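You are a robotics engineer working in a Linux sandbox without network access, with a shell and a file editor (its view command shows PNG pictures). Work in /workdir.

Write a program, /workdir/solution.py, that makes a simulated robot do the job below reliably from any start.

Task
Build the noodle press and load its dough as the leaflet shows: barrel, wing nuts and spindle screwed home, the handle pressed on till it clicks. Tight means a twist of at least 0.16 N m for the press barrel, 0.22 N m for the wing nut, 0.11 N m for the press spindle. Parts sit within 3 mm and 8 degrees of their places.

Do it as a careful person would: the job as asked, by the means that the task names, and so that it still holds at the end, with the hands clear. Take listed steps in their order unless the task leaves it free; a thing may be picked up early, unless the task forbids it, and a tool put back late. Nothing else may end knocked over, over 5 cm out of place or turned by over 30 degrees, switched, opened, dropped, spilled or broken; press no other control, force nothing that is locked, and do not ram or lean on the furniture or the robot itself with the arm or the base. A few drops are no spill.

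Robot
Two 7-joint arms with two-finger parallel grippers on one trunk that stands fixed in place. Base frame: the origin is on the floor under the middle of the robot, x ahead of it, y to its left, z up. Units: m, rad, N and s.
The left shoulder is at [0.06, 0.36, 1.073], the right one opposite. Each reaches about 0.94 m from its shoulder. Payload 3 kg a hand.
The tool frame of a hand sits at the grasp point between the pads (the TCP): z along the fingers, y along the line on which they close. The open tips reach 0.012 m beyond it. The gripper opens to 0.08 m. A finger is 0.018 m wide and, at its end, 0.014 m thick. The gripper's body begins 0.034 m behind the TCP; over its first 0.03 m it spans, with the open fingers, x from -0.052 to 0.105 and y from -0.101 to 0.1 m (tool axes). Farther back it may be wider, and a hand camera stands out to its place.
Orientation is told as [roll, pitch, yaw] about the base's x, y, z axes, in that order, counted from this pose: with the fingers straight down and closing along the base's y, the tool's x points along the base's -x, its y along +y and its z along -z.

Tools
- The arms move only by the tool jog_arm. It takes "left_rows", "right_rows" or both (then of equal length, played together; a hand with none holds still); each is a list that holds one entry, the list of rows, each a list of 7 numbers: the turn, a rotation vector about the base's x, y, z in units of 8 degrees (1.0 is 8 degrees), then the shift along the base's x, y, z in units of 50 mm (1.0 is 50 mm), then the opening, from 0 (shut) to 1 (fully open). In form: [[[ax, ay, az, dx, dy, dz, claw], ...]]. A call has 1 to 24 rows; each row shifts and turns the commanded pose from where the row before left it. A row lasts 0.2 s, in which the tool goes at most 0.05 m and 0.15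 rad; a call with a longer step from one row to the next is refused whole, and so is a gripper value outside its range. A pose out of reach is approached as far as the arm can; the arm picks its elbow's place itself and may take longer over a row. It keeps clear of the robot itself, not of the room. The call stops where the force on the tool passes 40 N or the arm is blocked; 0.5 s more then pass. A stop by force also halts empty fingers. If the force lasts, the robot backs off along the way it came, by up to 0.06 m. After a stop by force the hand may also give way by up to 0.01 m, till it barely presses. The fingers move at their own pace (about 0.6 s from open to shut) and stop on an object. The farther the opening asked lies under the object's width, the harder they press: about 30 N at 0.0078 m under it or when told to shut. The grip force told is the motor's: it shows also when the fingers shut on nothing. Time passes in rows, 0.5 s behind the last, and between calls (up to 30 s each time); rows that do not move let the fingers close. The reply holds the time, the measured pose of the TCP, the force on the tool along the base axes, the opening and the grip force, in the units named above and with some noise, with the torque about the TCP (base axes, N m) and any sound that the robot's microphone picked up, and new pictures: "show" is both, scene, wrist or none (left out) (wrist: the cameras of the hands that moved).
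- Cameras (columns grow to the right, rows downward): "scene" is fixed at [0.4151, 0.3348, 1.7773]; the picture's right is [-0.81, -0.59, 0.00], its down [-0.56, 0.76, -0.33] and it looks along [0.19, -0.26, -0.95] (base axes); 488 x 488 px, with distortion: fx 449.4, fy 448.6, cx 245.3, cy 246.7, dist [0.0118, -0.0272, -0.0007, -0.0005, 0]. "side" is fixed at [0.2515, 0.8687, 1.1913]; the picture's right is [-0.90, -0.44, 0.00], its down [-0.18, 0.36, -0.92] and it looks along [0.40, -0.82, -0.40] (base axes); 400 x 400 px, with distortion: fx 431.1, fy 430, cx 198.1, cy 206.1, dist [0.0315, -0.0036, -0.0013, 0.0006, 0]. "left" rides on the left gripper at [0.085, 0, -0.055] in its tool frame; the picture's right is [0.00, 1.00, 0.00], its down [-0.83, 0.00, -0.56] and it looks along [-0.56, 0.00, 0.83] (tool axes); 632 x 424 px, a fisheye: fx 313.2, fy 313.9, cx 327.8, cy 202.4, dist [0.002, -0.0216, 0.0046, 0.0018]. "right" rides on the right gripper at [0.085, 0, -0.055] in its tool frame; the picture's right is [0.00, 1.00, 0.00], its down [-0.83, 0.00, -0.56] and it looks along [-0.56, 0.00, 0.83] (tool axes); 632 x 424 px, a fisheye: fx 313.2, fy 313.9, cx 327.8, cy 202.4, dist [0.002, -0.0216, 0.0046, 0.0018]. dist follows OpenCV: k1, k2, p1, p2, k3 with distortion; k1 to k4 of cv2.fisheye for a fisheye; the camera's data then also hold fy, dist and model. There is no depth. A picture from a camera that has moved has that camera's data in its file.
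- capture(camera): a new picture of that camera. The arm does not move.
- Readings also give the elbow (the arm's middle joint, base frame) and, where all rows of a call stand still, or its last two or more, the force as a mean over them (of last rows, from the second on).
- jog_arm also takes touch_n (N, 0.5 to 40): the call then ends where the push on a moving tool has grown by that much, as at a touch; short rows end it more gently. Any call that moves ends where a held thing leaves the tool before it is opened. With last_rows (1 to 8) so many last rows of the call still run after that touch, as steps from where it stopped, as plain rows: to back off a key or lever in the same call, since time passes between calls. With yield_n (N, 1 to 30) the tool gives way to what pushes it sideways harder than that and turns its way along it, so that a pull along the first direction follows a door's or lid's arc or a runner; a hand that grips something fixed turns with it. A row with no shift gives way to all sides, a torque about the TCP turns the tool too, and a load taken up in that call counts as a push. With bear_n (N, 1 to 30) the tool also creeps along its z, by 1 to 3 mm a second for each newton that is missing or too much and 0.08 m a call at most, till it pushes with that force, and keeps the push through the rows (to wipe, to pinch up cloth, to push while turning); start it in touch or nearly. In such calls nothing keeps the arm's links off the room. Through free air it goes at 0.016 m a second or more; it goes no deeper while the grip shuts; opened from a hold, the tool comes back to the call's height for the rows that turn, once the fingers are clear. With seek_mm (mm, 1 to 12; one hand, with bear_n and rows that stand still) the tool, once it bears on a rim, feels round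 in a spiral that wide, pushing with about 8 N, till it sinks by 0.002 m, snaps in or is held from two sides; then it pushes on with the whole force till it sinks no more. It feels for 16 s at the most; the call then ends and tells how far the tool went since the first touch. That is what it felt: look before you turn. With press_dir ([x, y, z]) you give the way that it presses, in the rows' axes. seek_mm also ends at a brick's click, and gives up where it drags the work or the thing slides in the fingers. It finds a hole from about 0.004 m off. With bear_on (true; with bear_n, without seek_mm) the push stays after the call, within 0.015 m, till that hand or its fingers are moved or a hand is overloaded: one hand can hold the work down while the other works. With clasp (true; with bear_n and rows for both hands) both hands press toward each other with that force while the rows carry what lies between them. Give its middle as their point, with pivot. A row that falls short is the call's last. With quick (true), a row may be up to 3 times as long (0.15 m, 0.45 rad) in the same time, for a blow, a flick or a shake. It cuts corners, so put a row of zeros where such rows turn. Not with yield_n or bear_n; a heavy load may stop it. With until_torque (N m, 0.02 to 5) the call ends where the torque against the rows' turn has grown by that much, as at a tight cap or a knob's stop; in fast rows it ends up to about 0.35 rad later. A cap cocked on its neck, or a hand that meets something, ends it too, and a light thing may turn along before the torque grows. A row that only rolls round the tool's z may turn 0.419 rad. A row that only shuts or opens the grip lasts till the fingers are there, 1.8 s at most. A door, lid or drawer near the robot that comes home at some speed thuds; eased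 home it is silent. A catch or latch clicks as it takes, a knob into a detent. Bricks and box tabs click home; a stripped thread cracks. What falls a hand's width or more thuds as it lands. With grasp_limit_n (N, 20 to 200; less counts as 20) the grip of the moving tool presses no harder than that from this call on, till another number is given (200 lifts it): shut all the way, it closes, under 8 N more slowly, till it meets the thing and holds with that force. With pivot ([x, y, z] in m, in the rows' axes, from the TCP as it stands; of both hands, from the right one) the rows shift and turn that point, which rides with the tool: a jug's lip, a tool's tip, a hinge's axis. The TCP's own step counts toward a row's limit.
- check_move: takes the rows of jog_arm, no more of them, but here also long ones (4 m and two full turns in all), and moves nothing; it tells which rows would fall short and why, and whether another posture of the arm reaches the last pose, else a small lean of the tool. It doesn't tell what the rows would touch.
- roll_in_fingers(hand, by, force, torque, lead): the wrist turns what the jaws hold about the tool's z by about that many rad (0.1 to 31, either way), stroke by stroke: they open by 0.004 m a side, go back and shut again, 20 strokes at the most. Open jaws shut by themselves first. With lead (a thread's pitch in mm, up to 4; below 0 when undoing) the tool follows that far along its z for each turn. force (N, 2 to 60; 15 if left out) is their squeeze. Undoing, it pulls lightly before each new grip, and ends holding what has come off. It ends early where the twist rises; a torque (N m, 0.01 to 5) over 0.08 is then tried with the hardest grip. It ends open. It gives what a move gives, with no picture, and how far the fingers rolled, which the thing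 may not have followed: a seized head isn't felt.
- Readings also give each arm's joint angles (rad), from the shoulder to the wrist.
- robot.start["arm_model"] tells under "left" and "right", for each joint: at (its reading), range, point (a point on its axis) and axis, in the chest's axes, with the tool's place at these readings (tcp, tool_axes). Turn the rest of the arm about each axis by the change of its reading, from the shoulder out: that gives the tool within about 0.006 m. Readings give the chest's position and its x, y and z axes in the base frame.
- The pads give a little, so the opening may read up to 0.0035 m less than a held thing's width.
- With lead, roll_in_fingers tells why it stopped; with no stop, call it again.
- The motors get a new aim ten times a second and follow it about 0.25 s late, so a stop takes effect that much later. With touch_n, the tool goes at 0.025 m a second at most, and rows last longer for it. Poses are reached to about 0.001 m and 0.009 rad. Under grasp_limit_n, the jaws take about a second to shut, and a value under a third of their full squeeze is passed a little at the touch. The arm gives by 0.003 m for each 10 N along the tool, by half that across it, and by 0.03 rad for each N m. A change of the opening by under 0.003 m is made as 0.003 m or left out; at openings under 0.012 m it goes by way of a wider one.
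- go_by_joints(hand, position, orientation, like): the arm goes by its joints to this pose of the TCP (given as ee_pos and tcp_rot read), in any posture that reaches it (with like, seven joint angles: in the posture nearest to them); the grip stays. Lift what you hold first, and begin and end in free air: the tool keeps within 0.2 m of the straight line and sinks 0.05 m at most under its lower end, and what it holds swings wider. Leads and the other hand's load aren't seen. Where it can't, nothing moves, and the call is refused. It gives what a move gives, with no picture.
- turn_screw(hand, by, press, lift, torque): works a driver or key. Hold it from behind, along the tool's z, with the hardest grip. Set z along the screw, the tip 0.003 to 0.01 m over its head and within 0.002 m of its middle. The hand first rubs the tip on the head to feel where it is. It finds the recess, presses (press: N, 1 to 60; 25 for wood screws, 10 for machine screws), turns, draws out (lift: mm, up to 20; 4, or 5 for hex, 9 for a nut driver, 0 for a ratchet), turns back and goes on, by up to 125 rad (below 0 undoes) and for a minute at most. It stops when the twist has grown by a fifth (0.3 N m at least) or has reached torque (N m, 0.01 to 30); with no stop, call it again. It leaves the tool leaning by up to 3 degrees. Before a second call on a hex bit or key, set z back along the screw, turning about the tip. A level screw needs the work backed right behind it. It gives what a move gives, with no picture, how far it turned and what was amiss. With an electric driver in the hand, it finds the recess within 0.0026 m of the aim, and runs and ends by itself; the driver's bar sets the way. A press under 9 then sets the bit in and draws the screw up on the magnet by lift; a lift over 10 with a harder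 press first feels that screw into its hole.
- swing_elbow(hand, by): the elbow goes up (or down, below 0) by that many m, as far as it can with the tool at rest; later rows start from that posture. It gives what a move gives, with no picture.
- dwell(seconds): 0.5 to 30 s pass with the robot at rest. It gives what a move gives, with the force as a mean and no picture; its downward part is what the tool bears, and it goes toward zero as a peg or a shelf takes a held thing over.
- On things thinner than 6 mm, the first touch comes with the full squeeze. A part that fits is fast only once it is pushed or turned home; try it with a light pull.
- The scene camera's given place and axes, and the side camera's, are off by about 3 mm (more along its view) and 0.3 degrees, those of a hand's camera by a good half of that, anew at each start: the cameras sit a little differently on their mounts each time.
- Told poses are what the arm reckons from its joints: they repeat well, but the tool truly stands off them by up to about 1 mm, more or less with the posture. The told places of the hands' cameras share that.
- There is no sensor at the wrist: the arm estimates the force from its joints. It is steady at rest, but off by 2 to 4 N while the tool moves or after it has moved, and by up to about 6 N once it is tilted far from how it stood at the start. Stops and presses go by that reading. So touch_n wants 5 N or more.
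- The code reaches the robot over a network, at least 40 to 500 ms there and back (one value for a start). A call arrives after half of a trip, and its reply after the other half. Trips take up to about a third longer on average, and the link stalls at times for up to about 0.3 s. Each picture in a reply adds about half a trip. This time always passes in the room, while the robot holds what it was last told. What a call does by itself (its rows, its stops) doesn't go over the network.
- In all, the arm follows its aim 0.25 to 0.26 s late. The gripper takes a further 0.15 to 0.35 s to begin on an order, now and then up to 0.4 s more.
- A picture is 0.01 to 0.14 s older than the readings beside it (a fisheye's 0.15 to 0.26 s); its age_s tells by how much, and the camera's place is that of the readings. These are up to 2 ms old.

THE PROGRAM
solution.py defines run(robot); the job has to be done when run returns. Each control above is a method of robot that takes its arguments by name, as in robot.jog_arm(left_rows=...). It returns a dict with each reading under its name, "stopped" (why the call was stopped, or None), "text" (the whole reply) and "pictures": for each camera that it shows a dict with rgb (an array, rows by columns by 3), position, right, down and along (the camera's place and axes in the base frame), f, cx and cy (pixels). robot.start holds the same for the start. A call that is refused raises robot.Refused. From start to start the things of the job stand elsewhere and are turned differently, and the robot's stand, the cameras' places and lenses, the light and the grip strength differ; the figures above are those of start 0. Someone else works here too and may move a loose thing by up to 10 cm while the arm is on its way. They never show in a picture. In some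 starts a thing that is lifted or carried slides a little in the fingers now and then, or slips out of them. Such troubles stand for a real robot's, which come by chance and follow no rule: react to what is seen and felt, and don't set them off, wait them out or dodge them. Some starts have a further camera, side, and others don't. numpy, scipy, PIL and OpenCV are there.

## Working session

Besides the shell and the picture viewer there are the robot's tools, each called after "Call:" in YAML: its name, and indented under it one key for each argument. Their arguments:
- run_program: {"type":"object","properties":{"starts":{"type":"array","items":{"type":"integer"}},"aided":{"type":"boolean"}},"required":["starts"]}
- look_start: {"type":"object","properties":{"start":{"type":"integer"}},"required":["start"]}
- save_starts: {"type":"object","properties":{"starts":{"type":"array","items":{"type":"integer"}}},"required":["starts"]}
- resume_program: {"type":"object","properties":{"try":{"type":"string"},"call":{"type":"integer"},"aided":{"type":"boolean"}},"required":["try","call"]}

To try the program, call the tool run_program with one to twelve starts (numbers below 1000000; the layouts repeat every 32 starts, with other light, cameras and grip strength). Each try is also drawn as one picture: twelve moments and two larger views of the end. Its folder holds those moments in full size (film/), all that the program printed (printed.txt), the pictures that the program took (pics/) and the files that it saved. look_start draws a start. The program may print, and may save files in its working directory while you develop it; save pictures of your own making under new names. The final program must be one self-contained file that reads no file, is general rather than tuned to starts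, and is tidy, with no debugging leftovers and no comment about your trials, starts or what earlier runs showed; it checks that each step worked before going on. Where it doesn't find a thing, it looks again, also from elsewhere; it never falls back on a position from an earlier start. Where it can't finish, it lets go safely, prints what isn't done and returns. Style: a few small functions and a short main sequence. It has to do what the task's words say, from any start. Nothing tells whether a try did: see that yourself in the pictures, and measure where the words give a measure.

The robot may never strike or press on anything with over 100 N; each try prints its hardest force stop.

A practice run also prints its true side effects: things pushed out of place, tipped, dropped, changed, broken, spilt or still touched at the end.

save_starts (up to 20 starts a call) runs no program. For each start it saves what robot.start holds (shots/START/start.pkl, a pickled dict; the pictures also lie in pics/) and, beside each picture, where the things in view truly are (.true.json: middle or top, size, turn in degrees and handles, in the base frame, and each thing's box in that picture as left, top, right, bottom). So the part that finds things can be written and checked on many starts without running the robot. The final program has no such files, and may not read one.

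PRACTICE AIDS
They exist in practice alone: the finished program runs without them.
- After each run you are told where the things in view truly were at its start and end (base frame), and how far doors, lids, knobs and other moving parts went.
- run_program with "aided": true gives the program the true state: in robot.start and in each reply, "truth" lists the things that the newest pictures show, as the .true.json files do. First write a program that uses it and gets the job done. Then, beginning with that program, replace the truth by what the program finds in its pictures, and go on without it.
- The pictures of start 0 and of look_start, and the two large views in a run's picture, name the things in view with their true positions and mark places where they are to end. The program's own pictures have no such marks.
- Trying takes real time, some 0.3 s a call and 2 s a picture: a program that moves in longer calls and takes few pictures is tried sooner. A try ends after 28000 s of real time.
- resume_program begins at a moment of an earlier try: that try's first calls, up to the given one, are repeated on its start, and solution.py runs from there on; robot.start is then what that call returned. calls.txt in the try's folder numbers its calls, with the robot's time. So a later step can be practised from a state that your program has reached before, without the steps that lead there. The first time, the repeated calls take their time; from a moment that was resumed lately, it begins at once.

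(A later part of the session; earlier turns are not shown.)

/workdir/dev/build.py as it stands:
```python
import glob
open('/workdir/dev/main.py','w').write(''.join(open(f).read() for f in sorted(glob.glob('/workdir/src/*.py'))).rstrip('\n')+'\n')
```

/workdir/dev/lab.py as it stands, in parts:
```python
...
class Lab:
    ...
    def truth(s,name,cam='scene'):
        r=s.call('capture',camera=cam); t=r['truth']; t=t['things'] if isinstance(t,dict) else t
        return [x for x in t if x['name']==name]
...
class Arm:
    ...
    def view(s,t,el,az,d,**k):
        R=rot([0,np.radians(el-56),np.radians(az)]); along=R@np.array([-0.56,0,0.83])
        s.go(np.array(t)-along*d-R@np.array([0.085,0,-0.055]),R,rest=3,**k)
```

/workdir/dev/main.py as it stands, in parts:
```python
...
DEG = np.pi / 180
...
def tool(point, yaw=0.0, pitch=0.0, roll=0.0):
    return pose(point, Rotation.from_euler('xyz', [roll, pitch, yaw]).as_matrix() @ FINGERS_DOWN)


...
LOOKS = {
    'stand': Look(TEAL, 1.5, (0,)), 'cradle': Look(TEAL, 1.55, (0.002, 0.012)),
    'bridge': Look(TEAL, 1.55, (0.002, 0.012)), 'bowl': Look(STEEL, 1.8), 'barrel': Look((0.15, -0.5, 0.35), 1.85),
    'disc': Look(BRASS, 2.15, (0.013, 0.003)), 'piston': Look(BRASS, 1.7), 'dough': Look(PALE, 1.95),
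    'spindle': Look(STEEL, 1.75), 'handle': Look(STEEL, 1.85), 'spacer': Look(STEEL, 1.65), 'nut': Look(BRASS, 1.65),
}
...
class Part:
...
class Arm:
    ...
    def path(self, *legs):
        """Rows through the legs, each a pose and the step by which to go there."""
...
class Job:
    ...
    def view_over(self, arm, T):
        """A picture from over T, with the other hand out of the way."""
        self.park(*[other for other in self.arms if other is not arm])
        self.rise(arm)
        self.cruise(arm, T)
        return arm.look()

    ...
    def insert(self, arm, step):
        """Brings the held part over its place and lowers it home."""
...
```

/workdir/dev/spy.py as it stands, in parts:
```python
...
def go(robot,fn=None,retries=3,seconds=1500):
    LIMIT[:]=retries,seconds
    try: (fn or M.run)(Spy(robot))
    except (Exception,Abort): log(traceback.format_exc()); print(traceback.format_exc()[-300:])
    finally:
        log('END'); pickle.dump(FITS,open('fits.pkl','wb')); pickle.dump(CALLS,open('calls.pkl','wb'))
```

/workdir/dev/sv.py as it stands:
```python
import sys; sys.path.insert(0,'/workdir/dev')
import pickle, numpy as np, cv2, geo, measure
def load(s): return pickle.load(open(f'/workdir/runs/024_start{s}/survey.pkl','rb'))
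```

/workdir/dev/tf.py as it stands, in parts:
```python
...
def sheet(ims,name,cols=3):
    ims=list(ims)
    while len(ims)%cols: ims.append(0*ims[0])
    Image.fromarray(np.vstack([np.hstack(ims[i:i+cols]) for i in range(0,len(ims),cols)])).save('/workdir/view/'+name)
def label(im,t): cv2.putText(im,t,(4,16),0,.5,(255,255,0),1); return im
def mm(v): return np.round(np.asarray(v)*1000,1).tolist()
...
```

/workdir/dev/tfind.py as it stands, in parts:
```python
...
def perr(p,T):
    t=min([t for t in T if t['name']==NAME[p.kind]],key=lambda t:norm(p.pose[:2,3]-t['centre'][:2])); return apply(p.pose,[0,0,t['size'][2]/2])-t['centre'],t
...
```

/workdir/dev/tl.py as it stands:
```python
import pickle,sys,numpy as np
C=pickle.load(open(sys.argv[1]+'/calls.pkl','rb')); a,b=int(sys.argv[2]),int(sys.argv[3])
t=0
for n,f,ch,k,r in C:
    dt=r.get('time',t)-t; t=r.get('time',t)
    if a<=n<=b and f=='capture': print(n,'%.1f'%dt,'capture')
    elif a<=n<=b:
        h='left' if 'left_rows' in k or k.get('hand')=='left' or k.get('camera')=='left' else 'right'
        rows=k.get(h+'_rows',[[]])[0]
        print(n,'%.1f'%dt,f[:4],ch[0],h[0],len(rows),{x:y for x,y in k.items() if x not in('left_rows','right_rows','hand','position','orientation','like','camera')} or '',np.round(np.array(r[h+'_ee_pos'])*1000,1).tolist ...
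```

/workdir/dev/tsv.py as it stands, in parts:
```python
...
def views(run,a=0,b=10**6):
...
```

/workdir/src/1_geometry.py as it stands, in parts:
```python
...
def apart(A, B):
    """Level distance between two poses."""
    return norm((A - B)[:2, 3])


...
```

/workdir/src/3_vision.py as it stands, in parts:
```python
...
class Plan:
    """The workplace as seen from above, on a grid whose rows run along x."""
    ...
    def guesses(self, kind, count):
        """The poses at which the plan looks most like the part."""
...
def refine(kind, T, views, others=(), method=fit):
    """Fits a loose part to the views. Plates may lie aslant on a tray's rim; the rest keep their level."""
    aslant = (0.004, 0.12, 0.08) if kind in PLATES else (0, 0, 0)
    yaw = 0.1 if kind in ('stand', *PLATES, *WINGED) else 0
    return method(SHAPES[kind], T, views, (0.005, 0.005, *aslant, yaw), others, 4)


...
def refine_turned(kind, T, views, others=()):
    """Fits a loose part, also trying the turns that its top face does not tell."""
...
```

View /workdir/view/b.png

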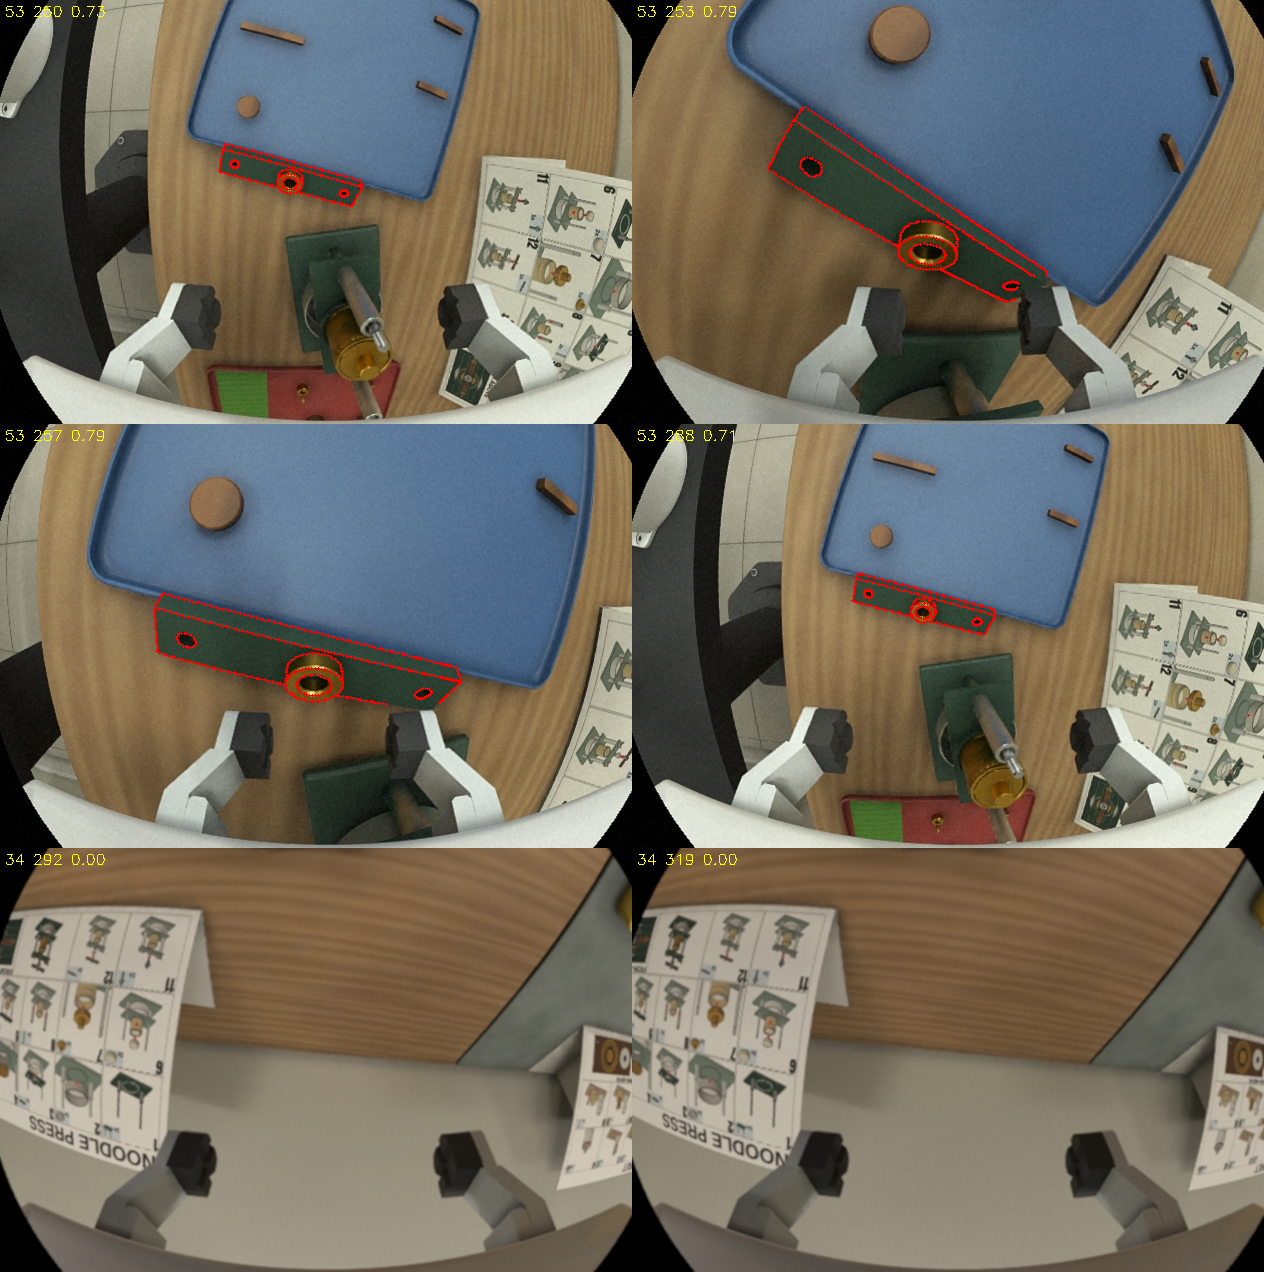

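```bash
cd /workdir; cat /tmp/t8.py; cat dev/tsv.py; grep -n "survey" runs/029_start34/log.txt | cut -c1-420; python3 dev/tl.py runs/029_start34 1 30 | cut -c1-110 | grep -v capture
```

```text
import sys,time; sys.path.insert(0,'/workdir/dev')
from tsv import *
from tfind import perr,truth
c=np.array([1,2,0.]); A=tool((1.001,2,1),.3); print(pivot(A,pose(c)@upright((0,0,0),-4.5)@pose(-c)@A),pivot(A,pose(c)@upright((0,0,0),-1.3)@pose(-c)@A))
jobs=[('026',2)]+[('027',s) for s in (19,21,26,29,20,27,24,18)]
for run,s in jobs[int(sys.argv[1])::2]:
    V=[v for n,h,v in views('/workdir/runs/%s_start%d'%(run,s),0,26)]; P=[Plan(V[i:i+3]) for i in (0,3,6,9)]; T=truth(s); t=time.time()
    kinds=['stand']+[st.kind for st in STEPS]; F=recognise(kinds,P[:2],[],False); t1=time.time()
    for p in F: kinds.remove(p.kind)
    G=recognise(kinds,P,[(p.shape,p.pose) for p in F],True) if kinds else []
    print(s,'%.0f %.0f'%(t1-t,time.time()-t1),len(F),kinds,len(G),[(p.kind,mm(perr(p,T)[0])) for p in F+G if norm(perr(p,T)[0])>.005],[(p.kind,round(tilt(p.pose)/DEG),perr(p,T)[1]['tilt']) for p in F+G if p.kind in PLATES],flush=True)
"""Views of a run: views(run,a,b) -> list of (call, camera, View)."""
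import sys; sys.path.insert(0,'/workdir/dev')
from tf import *
def views(run,a=0,b=10**6):
    C=pickle.load(open(run+'/calls.pkl','rb')); out=[]; last=None
    F=iter(sorted([f[:-4] for f in glob.glob(run+'/pics/*.png') if '/000_' not in f],key=lambda f:int(f.split('/')[-1].split('_')[0])))
    for n,f,ch,k,r in C:
        if f!='capture': last=r; continue
        name=next(F); h=k['camera']; assert name.endswith(h)
        if a<=n<=b:
            d=json.load(open(name+'.json')); d['rgb']=np.array(Image.open(name+'.png').convert('RGB'))
            out.append((n,h,View(d,(fingers(last[h+'_gripper_width'])+PALM,tool(last[h+'_ee_pos'],*last[h+'_tcp_rot'][::-1])),np.zeros(6))))
    return out
1:#25 61s r185     survey doug[650,-218,744] doug[650,-292,744] nut[739,-216,744] stan[778,-28,740] disc[694,132,753] spin[765,-305,744] hand[845,-355,744] nut[740,-380,744] pist[650,-385,744] bowl[780,304,744] barr[790,168,744] spac[845,-265,744] crad[645,277,752] spac[344,-108,744]
124:#247 610s r1862     survey stan[729,-36,740] nut[740,-215,744] hand[845,-355,744] spin[765,-305,744] nut[740,-380,744] spac[844,-211,744]
140:#289 721s r2152     survey stan[729,-36,740] nut[740,-215,744] spin[765,-305,744] hand[845,-354,744] nut[740,-380,744] brid[919,330,748]
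143:#316 792s r2339     survey stan[729,-36,740] nut[740,-215,744] hand[845,-354,744] spin[765,-305,744] nut[740,-380,744] brid[919,330,748]
1 1.9 go_b travel r 0  [419.9, -329.6, 1050.1] [0.0, -0.1, 0.0] w0.0800 g0.0 Fz -0.2 Tz 0.16 
2 3.2 go_b travel l 0  [700.1, 301.5, 1059.9] [-0.1, 0.1, 0.0] w0.0800 g0.1 Fz 0.4 Tz 0.03 
4 3.6 go_b travel l 0  [550.2, 299.6, 1060.2] [0.0, 0.1, 0.0] w0.0800 g0.0 Fz 0.7 Tz 0.1 
6 2.6 go_b travel l 0  [399.9, 300.0, 1060.0] [-0.1, 0.0, 0.1] w0.0800 g0.0 Fz 0.7 Tz 0.0 
8 3.6 go_b travel r 0  [700.3, -219.9, 1059.9] [0.0, 0.1, 0.0] w0.0800 g0.0 Fz -1.4 Tz 0.11 
10 2.8 go_b travel r 0  [550.1, -219.9, 1060.0] [0.0, -0.1, 0.0] w0.0800 g0.0 Fz 0.9 Tz 0.26 
12 2.7 go_b travel r 0  [399.8, -220.4, 1060.0] [0.0, -0.1, 0.0] w0.0800 g0.1 Fz 0.8 Tz 0.04 
14 22.9 go_b travel l 0  [800.3, 399.9, 1060.2] [-0.1, 0.0, -80.1] w0.0800 g0.0 Fz 0.1 Tz 0.14 
16 3.4 go_b travel l 0  [620.1, 400.0, 1059.7] [0.0, 0.0, -80.0] w0.0800 g0.1 Fz -0.1 Tz 0.01 
18 2.9 go_b travel l 0  [439.2, 399.7, 1060.2] [-0.1, 0.0, -80.0] w0.0800 g0.1 Fz 1.3 Tz 0.03 
20 4.8 go_b travel r 0  [799.9, -159.9, 1060.3] [-0.1, -0.1, -80.1] w0.0800 g0.0 Fz 0.8 Tz 0.1 
22 3.5 go_b travel r 0  [620.0, -159.6, 1059.9] [-0.1, -0.1, -80.1] w0.0800 g0.0 Fz 0.3 Tz 0.07 
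24 2.8 go_b travel r 0  [439.8, -160.2, 1059.6] [-0.1, -0.1, -80.1] w0.0800 g0.1 Fz 1.1 Tz 0.0 
26 20.8 go_b travel l 0  [759.2, 100.4, 998.3] [0.1, -22.0, -81.6] w0.0800 g0.1 Fz 1.9 Tz 0.27 
27 2.0 jog_ descend l 5  [758.7, 100.5, 952.0] [0.1, -22.0, -81.6] w0.0400 g0.1 Fz -0.3 Tz 0.23 
29 6.5 go_b travel r 0  [797.2, -156.3, 998.6] [0.0, -22.2, 98.2] w0.0800 g0.1 Fz -1.1 Tz 0.07 
30 2.0 jog_ descend r 5  [797.8, -157.3, 952.4] [-0.1, -21.9, 98.8] w0.0400 g0.0 Fz 2.7 Tz 0.13 
```

```bash
cd /workdir; cat > /tmp/t34.py <<'E'
import sys,time; sys.path.insert(0,'/workdir/dev')
from tsv import *
from tfind import perr,truth
run='runs/029_start34'; T=truth(2)
V=[v for n,h,v in views(run,0,25)]; P=[Plan(V[i:i+3]) for i in (0,3,6,9)]
sheet([label(V[i].picture['rgb'].copy(),str(i)) for i in (0,3,6,9)],'b.png',2)
for kind in ('bridge','spacer'):
    for i,plan in enumerate(P):
        for look,guess in plan.guesses(kind,4):
            vs=sorted(plan.views,key=lambda view: apart(view.pose,guess))[:2]
            R,sc=refine_turned(kind,guess,vs); R2,sc2=refine(kind,R,vs,(),search)
            print(kind,i,'%.2f'%(look/LOOKS[kind].good),mm(guess[:2,3]),'%.2f %.2f tot %.2f'%(sc,sc2,(look+sc2)/LOOKS[kind].good),'err %.0f'%(1000*norm(perr(Part(kind,R2),T)[0])))
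E
python3 /tmp/t34.py
```

```text
bridge 0 0.36 [735.7, -27.9] 0.27 0.23 tot 0.50 err 412
bridge 0 0.33 [920.2, 327.6] 0.41 0.41 tot 0.60 err 10
bridge 0 0.33 [738.7, -48.9] 0.29 0.26 tot 0.50 err 431
bridge 0 0.32 [636.7, 260.1] 0.26 0.24 tot 0.48 err 300
bridge 1 0.41 [738.2, -41.6] 0.36 0.36 tot 0.65 err 424
bridge 1 0.36 [733.7, -20.6] 0.35 0.36 tot 0.59 err 403
bridge 1 0.35 [814.7, -31.1] 0.28 0.55 tot 0.71 err 383
bridge 1 0.34 [739.7, -62.6] 0.34 0.35 tot 0.57 err 438
bridge 2 0.38 [919.7, 328.4] 0.42 0.43 tot 0.66 err 8
bridge 2 0.33 [633.2, 266.9] 0.25 0.25 tot 0.49 err 301
bridge 2 0.33 [922.7, 307.4] 0.29 0.33 tot 0.54 err 20
bridge 2 0.32 [916.7, 349.4] 0.30 0.43 tot 0.60 err 8
bridge 3 0.37 [734.8, -43.2] 0.33 0.36 tot 0.60 err 421
bridge 3 0.33 [742.3, -64.2] 0.30 0.36 tot 0.56 err 430
bridge 3 0.31 [815.8, -31.2] 0.34 0.33 tot 0.52 err 380
bridge 3 0.31 [730.3, -22.2] 0.29 0.31 tot 0.51 err 396
spacer 0 0.58 [344.2, 378.6] 0.35 0.41 tot 0.82 err 768
spacer 0 0.55 [296.2, 432.6] 0.25 0.30 tot 0.73 err 848
spacer 0 0.47 [449.2, 269.1] 0.19 0.31 tot 0.65 err 615
spacer 0 0.45 [342.7, 300.6] 0.38 0.44 tot 0.72 err 715
spacer 1 0.64 [294.2, -47.6] 0.21 0.29 tot 0.82 err 576
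spacer 1 0.58 [342.2, -107.6] 0.40 0.40 tot 0.82 err 506
spacer 1 0.57 [844.7, -265.1] 0.49 0.49 tot 0.86 err 0
spacer 1 0.53 [844.7, -209.6] 0.46 0.48 tot 0.82 err 1
spacer 2 0.40 [765.2, 307.4] 0.18 0.21 tot 0.53 err 525
spacer 2 0.40 [342.2, 403.4] 0.12 0.12 tot 0.47 err 799
spacer 2 0.40 [444.2, 482.9] 0.16 0.18 tot 0.50 err 802
spacer 2 0.38 [444.2, 427.4] 0.16 0.16 tot 0.48 err 748
spacer 3 0.65 [844.3, -209.7] 0.56 0.56 tot 0.98 err 1
spacer 3 0.62 [844.3, -263.7] 0.53 0.54 tot 0.95 err 1
spacer 3 0.48 [832.3, -296.7] 0.24 0.26 tot 0.64 err 30
spacer 3 0.45 [1010.8, -56.7] 0.36 0.41 tot 0.70 err 229
```

View /workdir/view/b.png

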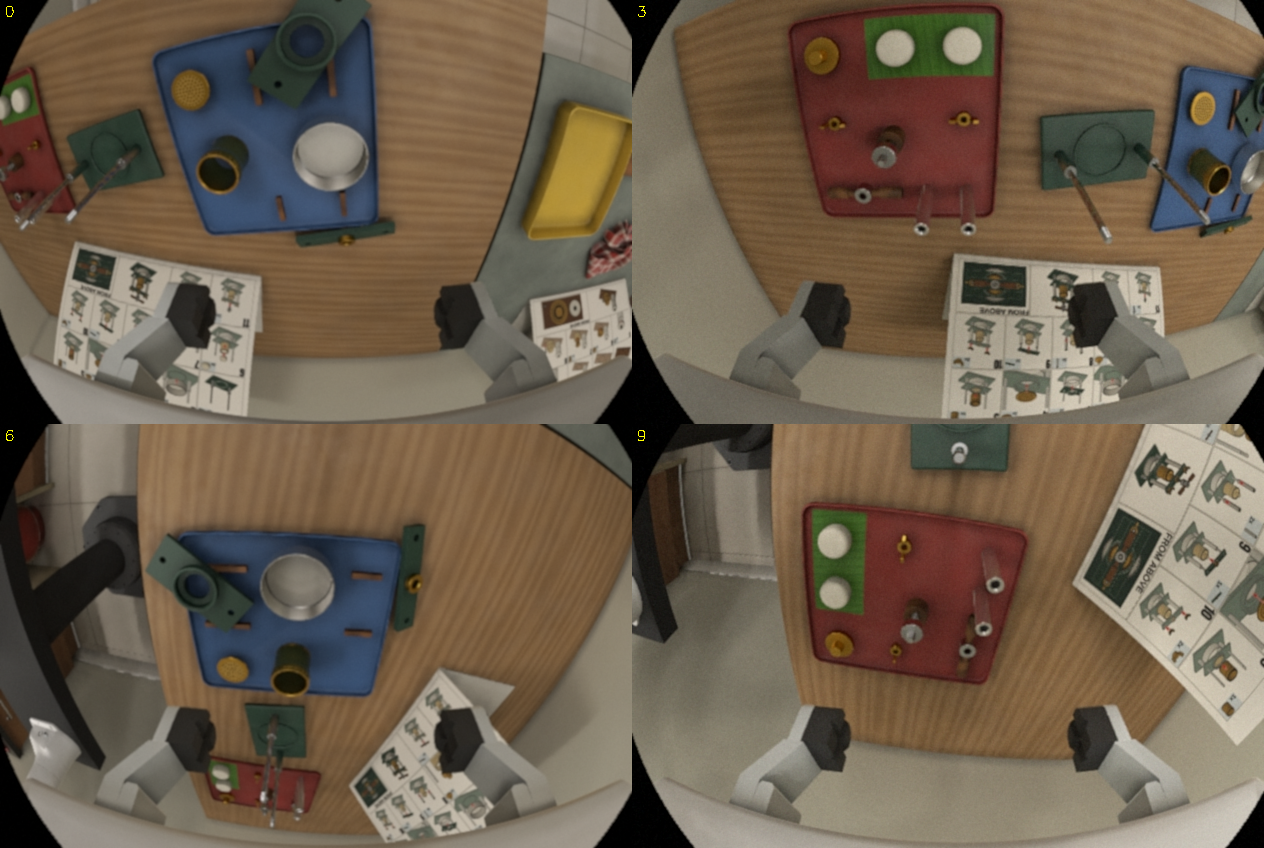

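Call:
save_starts:
  starts: [98,115,117,122,125,100,105,114,120,126,96,99,103,111,116,118,119,123,124,127]

```text
shots/98: start.pkl, pics/000_scene.true.json, pics/000_right.true.json, pics/000_left.true.json, pics/000_side.true.json
shots/115: start.pkl, pics/000_scene.true.json, pics/000_right.true.json, pics/000_left.true.json, pics/000_side.true.json
shots/117: start.pkl, pics/000_scene.true.json, pics/000_right.true.json, pics/000_left.true.json, pics/000_side.true.json
shots/122: start.pkl, pics/000_scene.true.json, pics/000_right.true.json, pics/000_left.true.json, pics/000_side.true.json
shots/125: start.pkl, pics/000_scene.true.json, pics/000_right.true.json, pics/000_left.true.json, pics/000_side.true.json
shots/100: start.pkl, pics/000_scene.true.json, pics/000_right.true.json, pics/000_left.true.json, pics/000_side.true.json
shots/105: start.pkl, pics/000_scene.true.json, pics/000_right.true.json, pics/000_left.true.json, pics/000_side.true.json
shots/114: start.pkl, pics/000_scene.true.json, pics/000_right.true.json, pics/000_left.true.json, pics/000_side.true.json
shots/120: start.pkl, pics/000_scene.true.json, pics/000_right.true.json, pics/000_left.true.json, pics/000_side.true.json
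shots/126: start.pkl, pics/000_scene.true.json, pics/000_right.true.json, pics/000_left.true.json, pics/000_side.true.json
shots/96: start.pkl, pics/000_scene.true.json, pics/000_right.true.json, pics/000_left.true.json, pics/000_side.true.json
shots/99: start.pkl, pics/000_scene.true.json, pics/000_right.true.json, pics/000_left.true.json, pics/000_side.true.json
shots/103: start.pkl, pics/000_scene.true.json, pics/000_right.true.json, pics/000_left.true.json, pics/000_side.true.json
shots/111: start.pkl, pics/000_scene.true.json, pics/000_right.true.json, pics/000_left.true.json, pics/000_side.true.json
shots/116: start.pkl, pics/000_scene.true.json, pics/000_right.true.json, pics/000_left.true.json, pics/000_side.true.json
shots/118: start.pkl, pics/000_scene.true.json, pics/000_right.true.json, pics/000_left.true.json, pics/000_side.true.json
shots/119: start.pkl, pics/000_scene.true.json, pics/000_right.true.json, pics/000_left.true.json, pics/000_side.true.json
shots/123: start.pkl, pics/000_scene.true.json, pics/000_right.true.json, pics/000_left.true.json, pics/000_side.true.json
shots/124: start.pkl, pics/000_scene.true.json, pics/000_right.true.json, pics/000_left.true.json, pics/000_side.true.json
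shots/127: start.pkl, pics/000_scene.true.json, pics/000_right.true.json, pics/000_left.true.json, pics/000_side.true.json
```

Call:
save_starts:
  starts: [130,147,149,154,157,132,137,146,152,158,162,179,181,186,189,164,169,178,184,190]

```text
shots/130: start.pkl, pics/000_scene.true.json, pics/000_right.true.json, pics/000_left.true.json, pics/000_side.true.json
shots/147: start.pkl, pics/000_scene.true.json, pics/000_right.true.json, pics/000_left.true.json, pics/000_side.true.json
shots/149: start.pkl, pics/000_scene.true.json, pics/000_right.true.json, pics/000_left.true.json, pics/000_side.true.json
shots/154: start.pkl, pics/000_scene.true.json, pics/000_right.true.json, pics/000_left.true.json, pics/000_side.true.json
shots/157: start.pkl, pics/000_scene.true.json, pics/000_right.true.json, pics/000_left.true.json, pics/000_side.true.json
shots/132: start.pkl, pics/000_scene.true.json, pics/000_right.true.json, pics/000_left.true.json, pics/000_side.true.json
shots/137: start.pkl, pics/000_scene.true.json, pics/000_right.true.json, pics/000_left.true.json, pics/000_side.true.json
shots/146: start.pkl, pics/000_scene.true.json, pics/000_right.true.json, pics/000_left.true.json, pics/000_side.true.json
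shots/152: start.pkl, pics/000_scene.true.json, pics/000_right.true.json, pics/000_left.true.json, pics/000_side.true.json
shots/158: start.pkl, pics/000_scene.true.json, pics/000_right.true.json, pics/000_left.true.json, pics/000_side.true.json
shots/162: start.pkl, pics/000_scene.true.json, pics/000_right.true.json, pics/000_left.true.json, pics/000_side.true.json
shots/179: start.pkl, pics/000_scene.true.json, pics/000_right.true.json, pics/000_left.true.json, pics/000_side.true.json
shots/181: start.pkl, pics/000_scene.true.json, pics/000_right.true.json, pics/000_left.true.json, pics/000_side.true.json
shots/186: start.pkl, pics/000_scene.true.json, pics/000_right.true.json, pics/000_left.true.json, pics/000_side.true.json
shots/189: start.pkl, pics/000_scene.true.json, pics/000_right.true.json, pics/000_left.true.json, pics/000_side.true.json
shots/164: start.pkl, pics/000_scene.true.json, pics/000_right.true.json, pics/000_left.true.json, pics/000_side.true.json
shots/169: start.pkl, pics/000_scene.true.json, pics/000_right.true.json, pics/000_left.true.json, pics/000_side.true.json
shots/178: start.pkl, pics/000_scene.true.json, pics/000_right.true.json, pics/000_left.true.json, pics/000_side.true.json
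shots/184: start.pkl, pics/000_scene.true.json, pics/000_right.true.json, pics/000_left.true.json, pics/000_side.true.json
shots/190: start.pkl, pics/000_scene.true.json, pics/000_right.true.json, pics/000_left.true.json, pics/000_side.true.json
```

```bash
cd /workdir; cat > dev/quality.py <<'E'
import glob,sys,numpy as np,cv2
from PIL import Image
def q(f):
    im=np.array(Image.open(f).convert('RGB')).astype(np.float32); g=im.mean(2)
    def gr(s):
        b=cv2.GaussianBlur(g,(0,0),s); return np.hypot(cv2.Sobel(b,-1,1,0),cv2.Sobel(b,-1,0,1))/8
    a,b=gr(.6),gr(2.0); c=(slice(20,330),slice(90,540))
    m=b[c]>np.percentile(b[c],97)
    noise=np.median(abs(g-cv2.GaussianBlur(g,(0,0),1.5))[c])*1.5
    logs=np.log(im[395:420,200:430].reshape(-1,3).mean(0)+6)
    return np.median(g[c]),np.percentile(a[c][m],80)/np.percentile(b[c][m],80),noise,logs[0]-logs[1],logs[2]-logs[1],np.percentile(a[c],98)
if __name__=='__main__':
    R=[]
    for d in glob.glob('shots/*')+['runs/029_start34','runs/029_start53','runs/029_start58']:
        try: R.append((d.split('/')[-1],q(d+'/pics/000_left.png'),q(d+'/pics/000_right.png')))
        except Exception as e: pass
    A=np.array([r[1] for r in R]+[r[2] for r in R]); print(len(R),np.round(np.percentile(A,[0,5,25,50,75,95,100],axis=0),2))
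    R.sort(key=lambda r:min(r[1][5],r[2][5]))
    for r in R[:16]+[r for r in R if 'start' in r[0]]: print(r[0],int(r[0])%32 if r[0].isdigit() else '',np.round(r[1],2),np.round(r[2],2))
    print('noisy',[(r[0],round(float(max(r[1][2],r[2][2])),1)) for r in sorted(R,key=lambda r:-max(r[1][2],r[2][2]))[:6]])
    print('bright',[(r[0],round(float(max(r[1][0],r[2][0])))) for r in sorted(R,key=lambda r:-max(r[1][0],r[2][0]))[:6]])
E
python3 dev/quality.py
```

```text
75 [[ 6.8000e+01  1.5100e+00  1.0200e+00 -4.0000e-02 -2.1000e-01  1.4240e+01]
 [ 7.9480e+01  1.5900e+00  1.2800e+00 -0.0000e+00 -1.7000e-01  1.6530e+01]
 [ 8.8080e+01  1.7300e+00  1.5800e+00  3.0000e-02 -1.4000e-01  1.9650e+01]
 [ 9.7830e+01  1.8300e+00  1.9400e+00  5.0000e-02 -1.1000e-01  2.3050e+01]
 [ 1.0650e+02  1.9400e+00  2.3500e+00  7.0000e-02 -8.0000e-02  2.6980e+01]
 [ 1.1818e+02  2.0600e+00  2.9100e+00  1.0000e-01 -5.0000e-02  3.2080e+01]
 [ 1.2933e+02  2.1600e+00  3.2100e+00  1.3000e-01 -3.0000e-02  3.3340e+01]]
029_start34  [ 1.0067e+02  1.7100e+00  1.3400e+00  6.0000e-02 -1.4000e-01  1.4240e+01] [ 7.967e+01  1.600e+00  2.020e+00  5.000e-02 -1.500e-01  1.608e+01]
4 4 [ 1.1333e+02  1.9300e+00  2.6800e+00  6.0000e-02 -9.0000e-02  2.7270e+01] [ 8.467e+01  1.610e+00  1.940e+00  4.000e-02 -1.000e-01  1.474e+01]
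18 18 [ 9.400e+01  1.600e+00  1.830e+00  5.000e-02 -8.000e-02  1.536e+01] [ 8.867e+01  1.510e+00  1.730e+00  5.000e-02 -1.000e-01  1.510e+01]
164 4 [83.    1.97  1.34  0.09 -0.12 18.26] [ 7.167e+01  1.770e+00  1.540e+00  5.000e-02 -1.100e-01  1.637e+01]
105 9 [ 1.0367e+02  1.5800e+00  2.6100e+00  3.0000e-02 -9.0000e-02  1.6420e+01] [ 8.567e+01  1.640e+00  2.350e+00  5.000e-02 -1.300e-01  1.652e+01]
11 11 [ 9.600e+01  1.780e+00  2.370e+00  4.000e-02 -9.000e-02  1.654e+01] [ 8.933e+01  1.780e+00  1.740e+00  4.000e-02 -1.000e-01  2.223e+01]
9 9 [ 9.100e+01  1.830e+00  1.960e+00  2.000e-02 -1.000e-01  1.691e+01] [ 1.0433e+02  1.7400e+00  1.6500e+00  2.0000e-02 -1.3000e-01  2.0450e+01]
22 22 [ 8.600e+01  1.600e+00  1.340e+00  5.000e-02 -6.000e-02  1.707e+01] [ 8.567e+01  1.940e+00  1.590e+00  7.000e-02 -1.300e-01  2.618e+01]
169 9 [88.67  1.8   2.21  0.09 -0.15 17.41] [ 9.467e+01  1.940e+00  1.790e+00  2.000e-02 -1.100e-01  2.478e+01]
1 1 [ 8.500e+01  1.840e+00  2.230e+00  8.000e-02 -1.700e-01  2.325e+01] [80.33  1.78  1.83  0.11 -0.21 17.46]
10 10 [ 8.933e+01  1.980e+00  2.430e+00  3.000e-02 -1.100e-01  2.485e+01] [ 8.100e+01  1.750e+00  1.960e+00  4.000e-02 -1.200e-01  1.746e+01]
3 3 [ 1.1067e+02  1.7100e+00  1.4400e+00  7.0000e-02 -1.5000e-01  2.3580e+01] [79.33  1.87  1.31  0.1  -0.2  17.48]
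20 20 [ 8.533e+01  1.850e+00  1.470e+00  8.000e-02 -1.500e-01  1.924e+01] [87.33  1.63  1.34  0.11 -0.19 17.74]
122 26 [88.33  2.03  1.77  0.09 -0.11 25.54] [80.    1.72  1.02  0.12 -0.14 17.85]
029_start58  [ 9.933e+01  1.950e+00  1.500e+00  6.000e-02 -1.100e-01  2.918e+01] [88.67  1.73  1.3   0.09 -0.16 17.9 ]
147 19 [ 9.100e+01  1.700e+00  2.030e+00 -2.000e-02 -3.000e-02  2.432e+01] [ 7.50e+01  1.75e+00  1.50e+00  1.00e-02 -7.00e-02  1.79e+01]
029_start34  [ 1.0067e+02  1.7100e+00  1.3400e+00  6.0000e-02 -1.4000e-01  1.4240e+01] [ 7.967e+01  1.600e+00  2.020e+00  5.000e-02 -1.500e-01  1.608e+01]
029_start58  [ 9.933e+01  1.950e+00  1.500e+00  6.000e-02 -1.100e-01  2.918e+01] [88.67  1.73  1.3   0.09 -0.16 17.9 ]
029_start53  [ 1.180e+02  2.100e+00  2.930e+00  1.000e-02 -1.400e-01  3.334e+01] [ 1.0067e+02  1.9300e+00  2.4200e+00  4.0000e-02 -1.4000e-01  2.9010e+01]
noisy [('28', 3.2), ('29', 3.2), ('31', 3.0), ('132', 3.0), ('181', 3.0), ('158', 2.9)]
bright [('15', 129), ('0', 128), ('14', 127), ('17', 122), ('117', 120), ('6', 119)]
```

```bash
cd /workdir
cat > solution.py <<'E'
import sys; sys.path.insert(0,'/workdir/dev')
import spy, main as M
from main import *
def fn(robot):
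    job=M.Job(robot)
    for stations in ([(x,0.3,-0.22,0) for x in (0.8,0.65,0.5,0.35)],[(x, 0.4, -0.16, -80 * DEG) for x in (0.8, 0.62, 0.44)]):
        for i,arm in enumerate(job.arms):
            for x,*ys,yaw in stations: job.view_over(arm,tool((x,ys[i],1.06),yaw))
def run(robot): spy.go(robot,fn)
E
```

```text
(no output)
```

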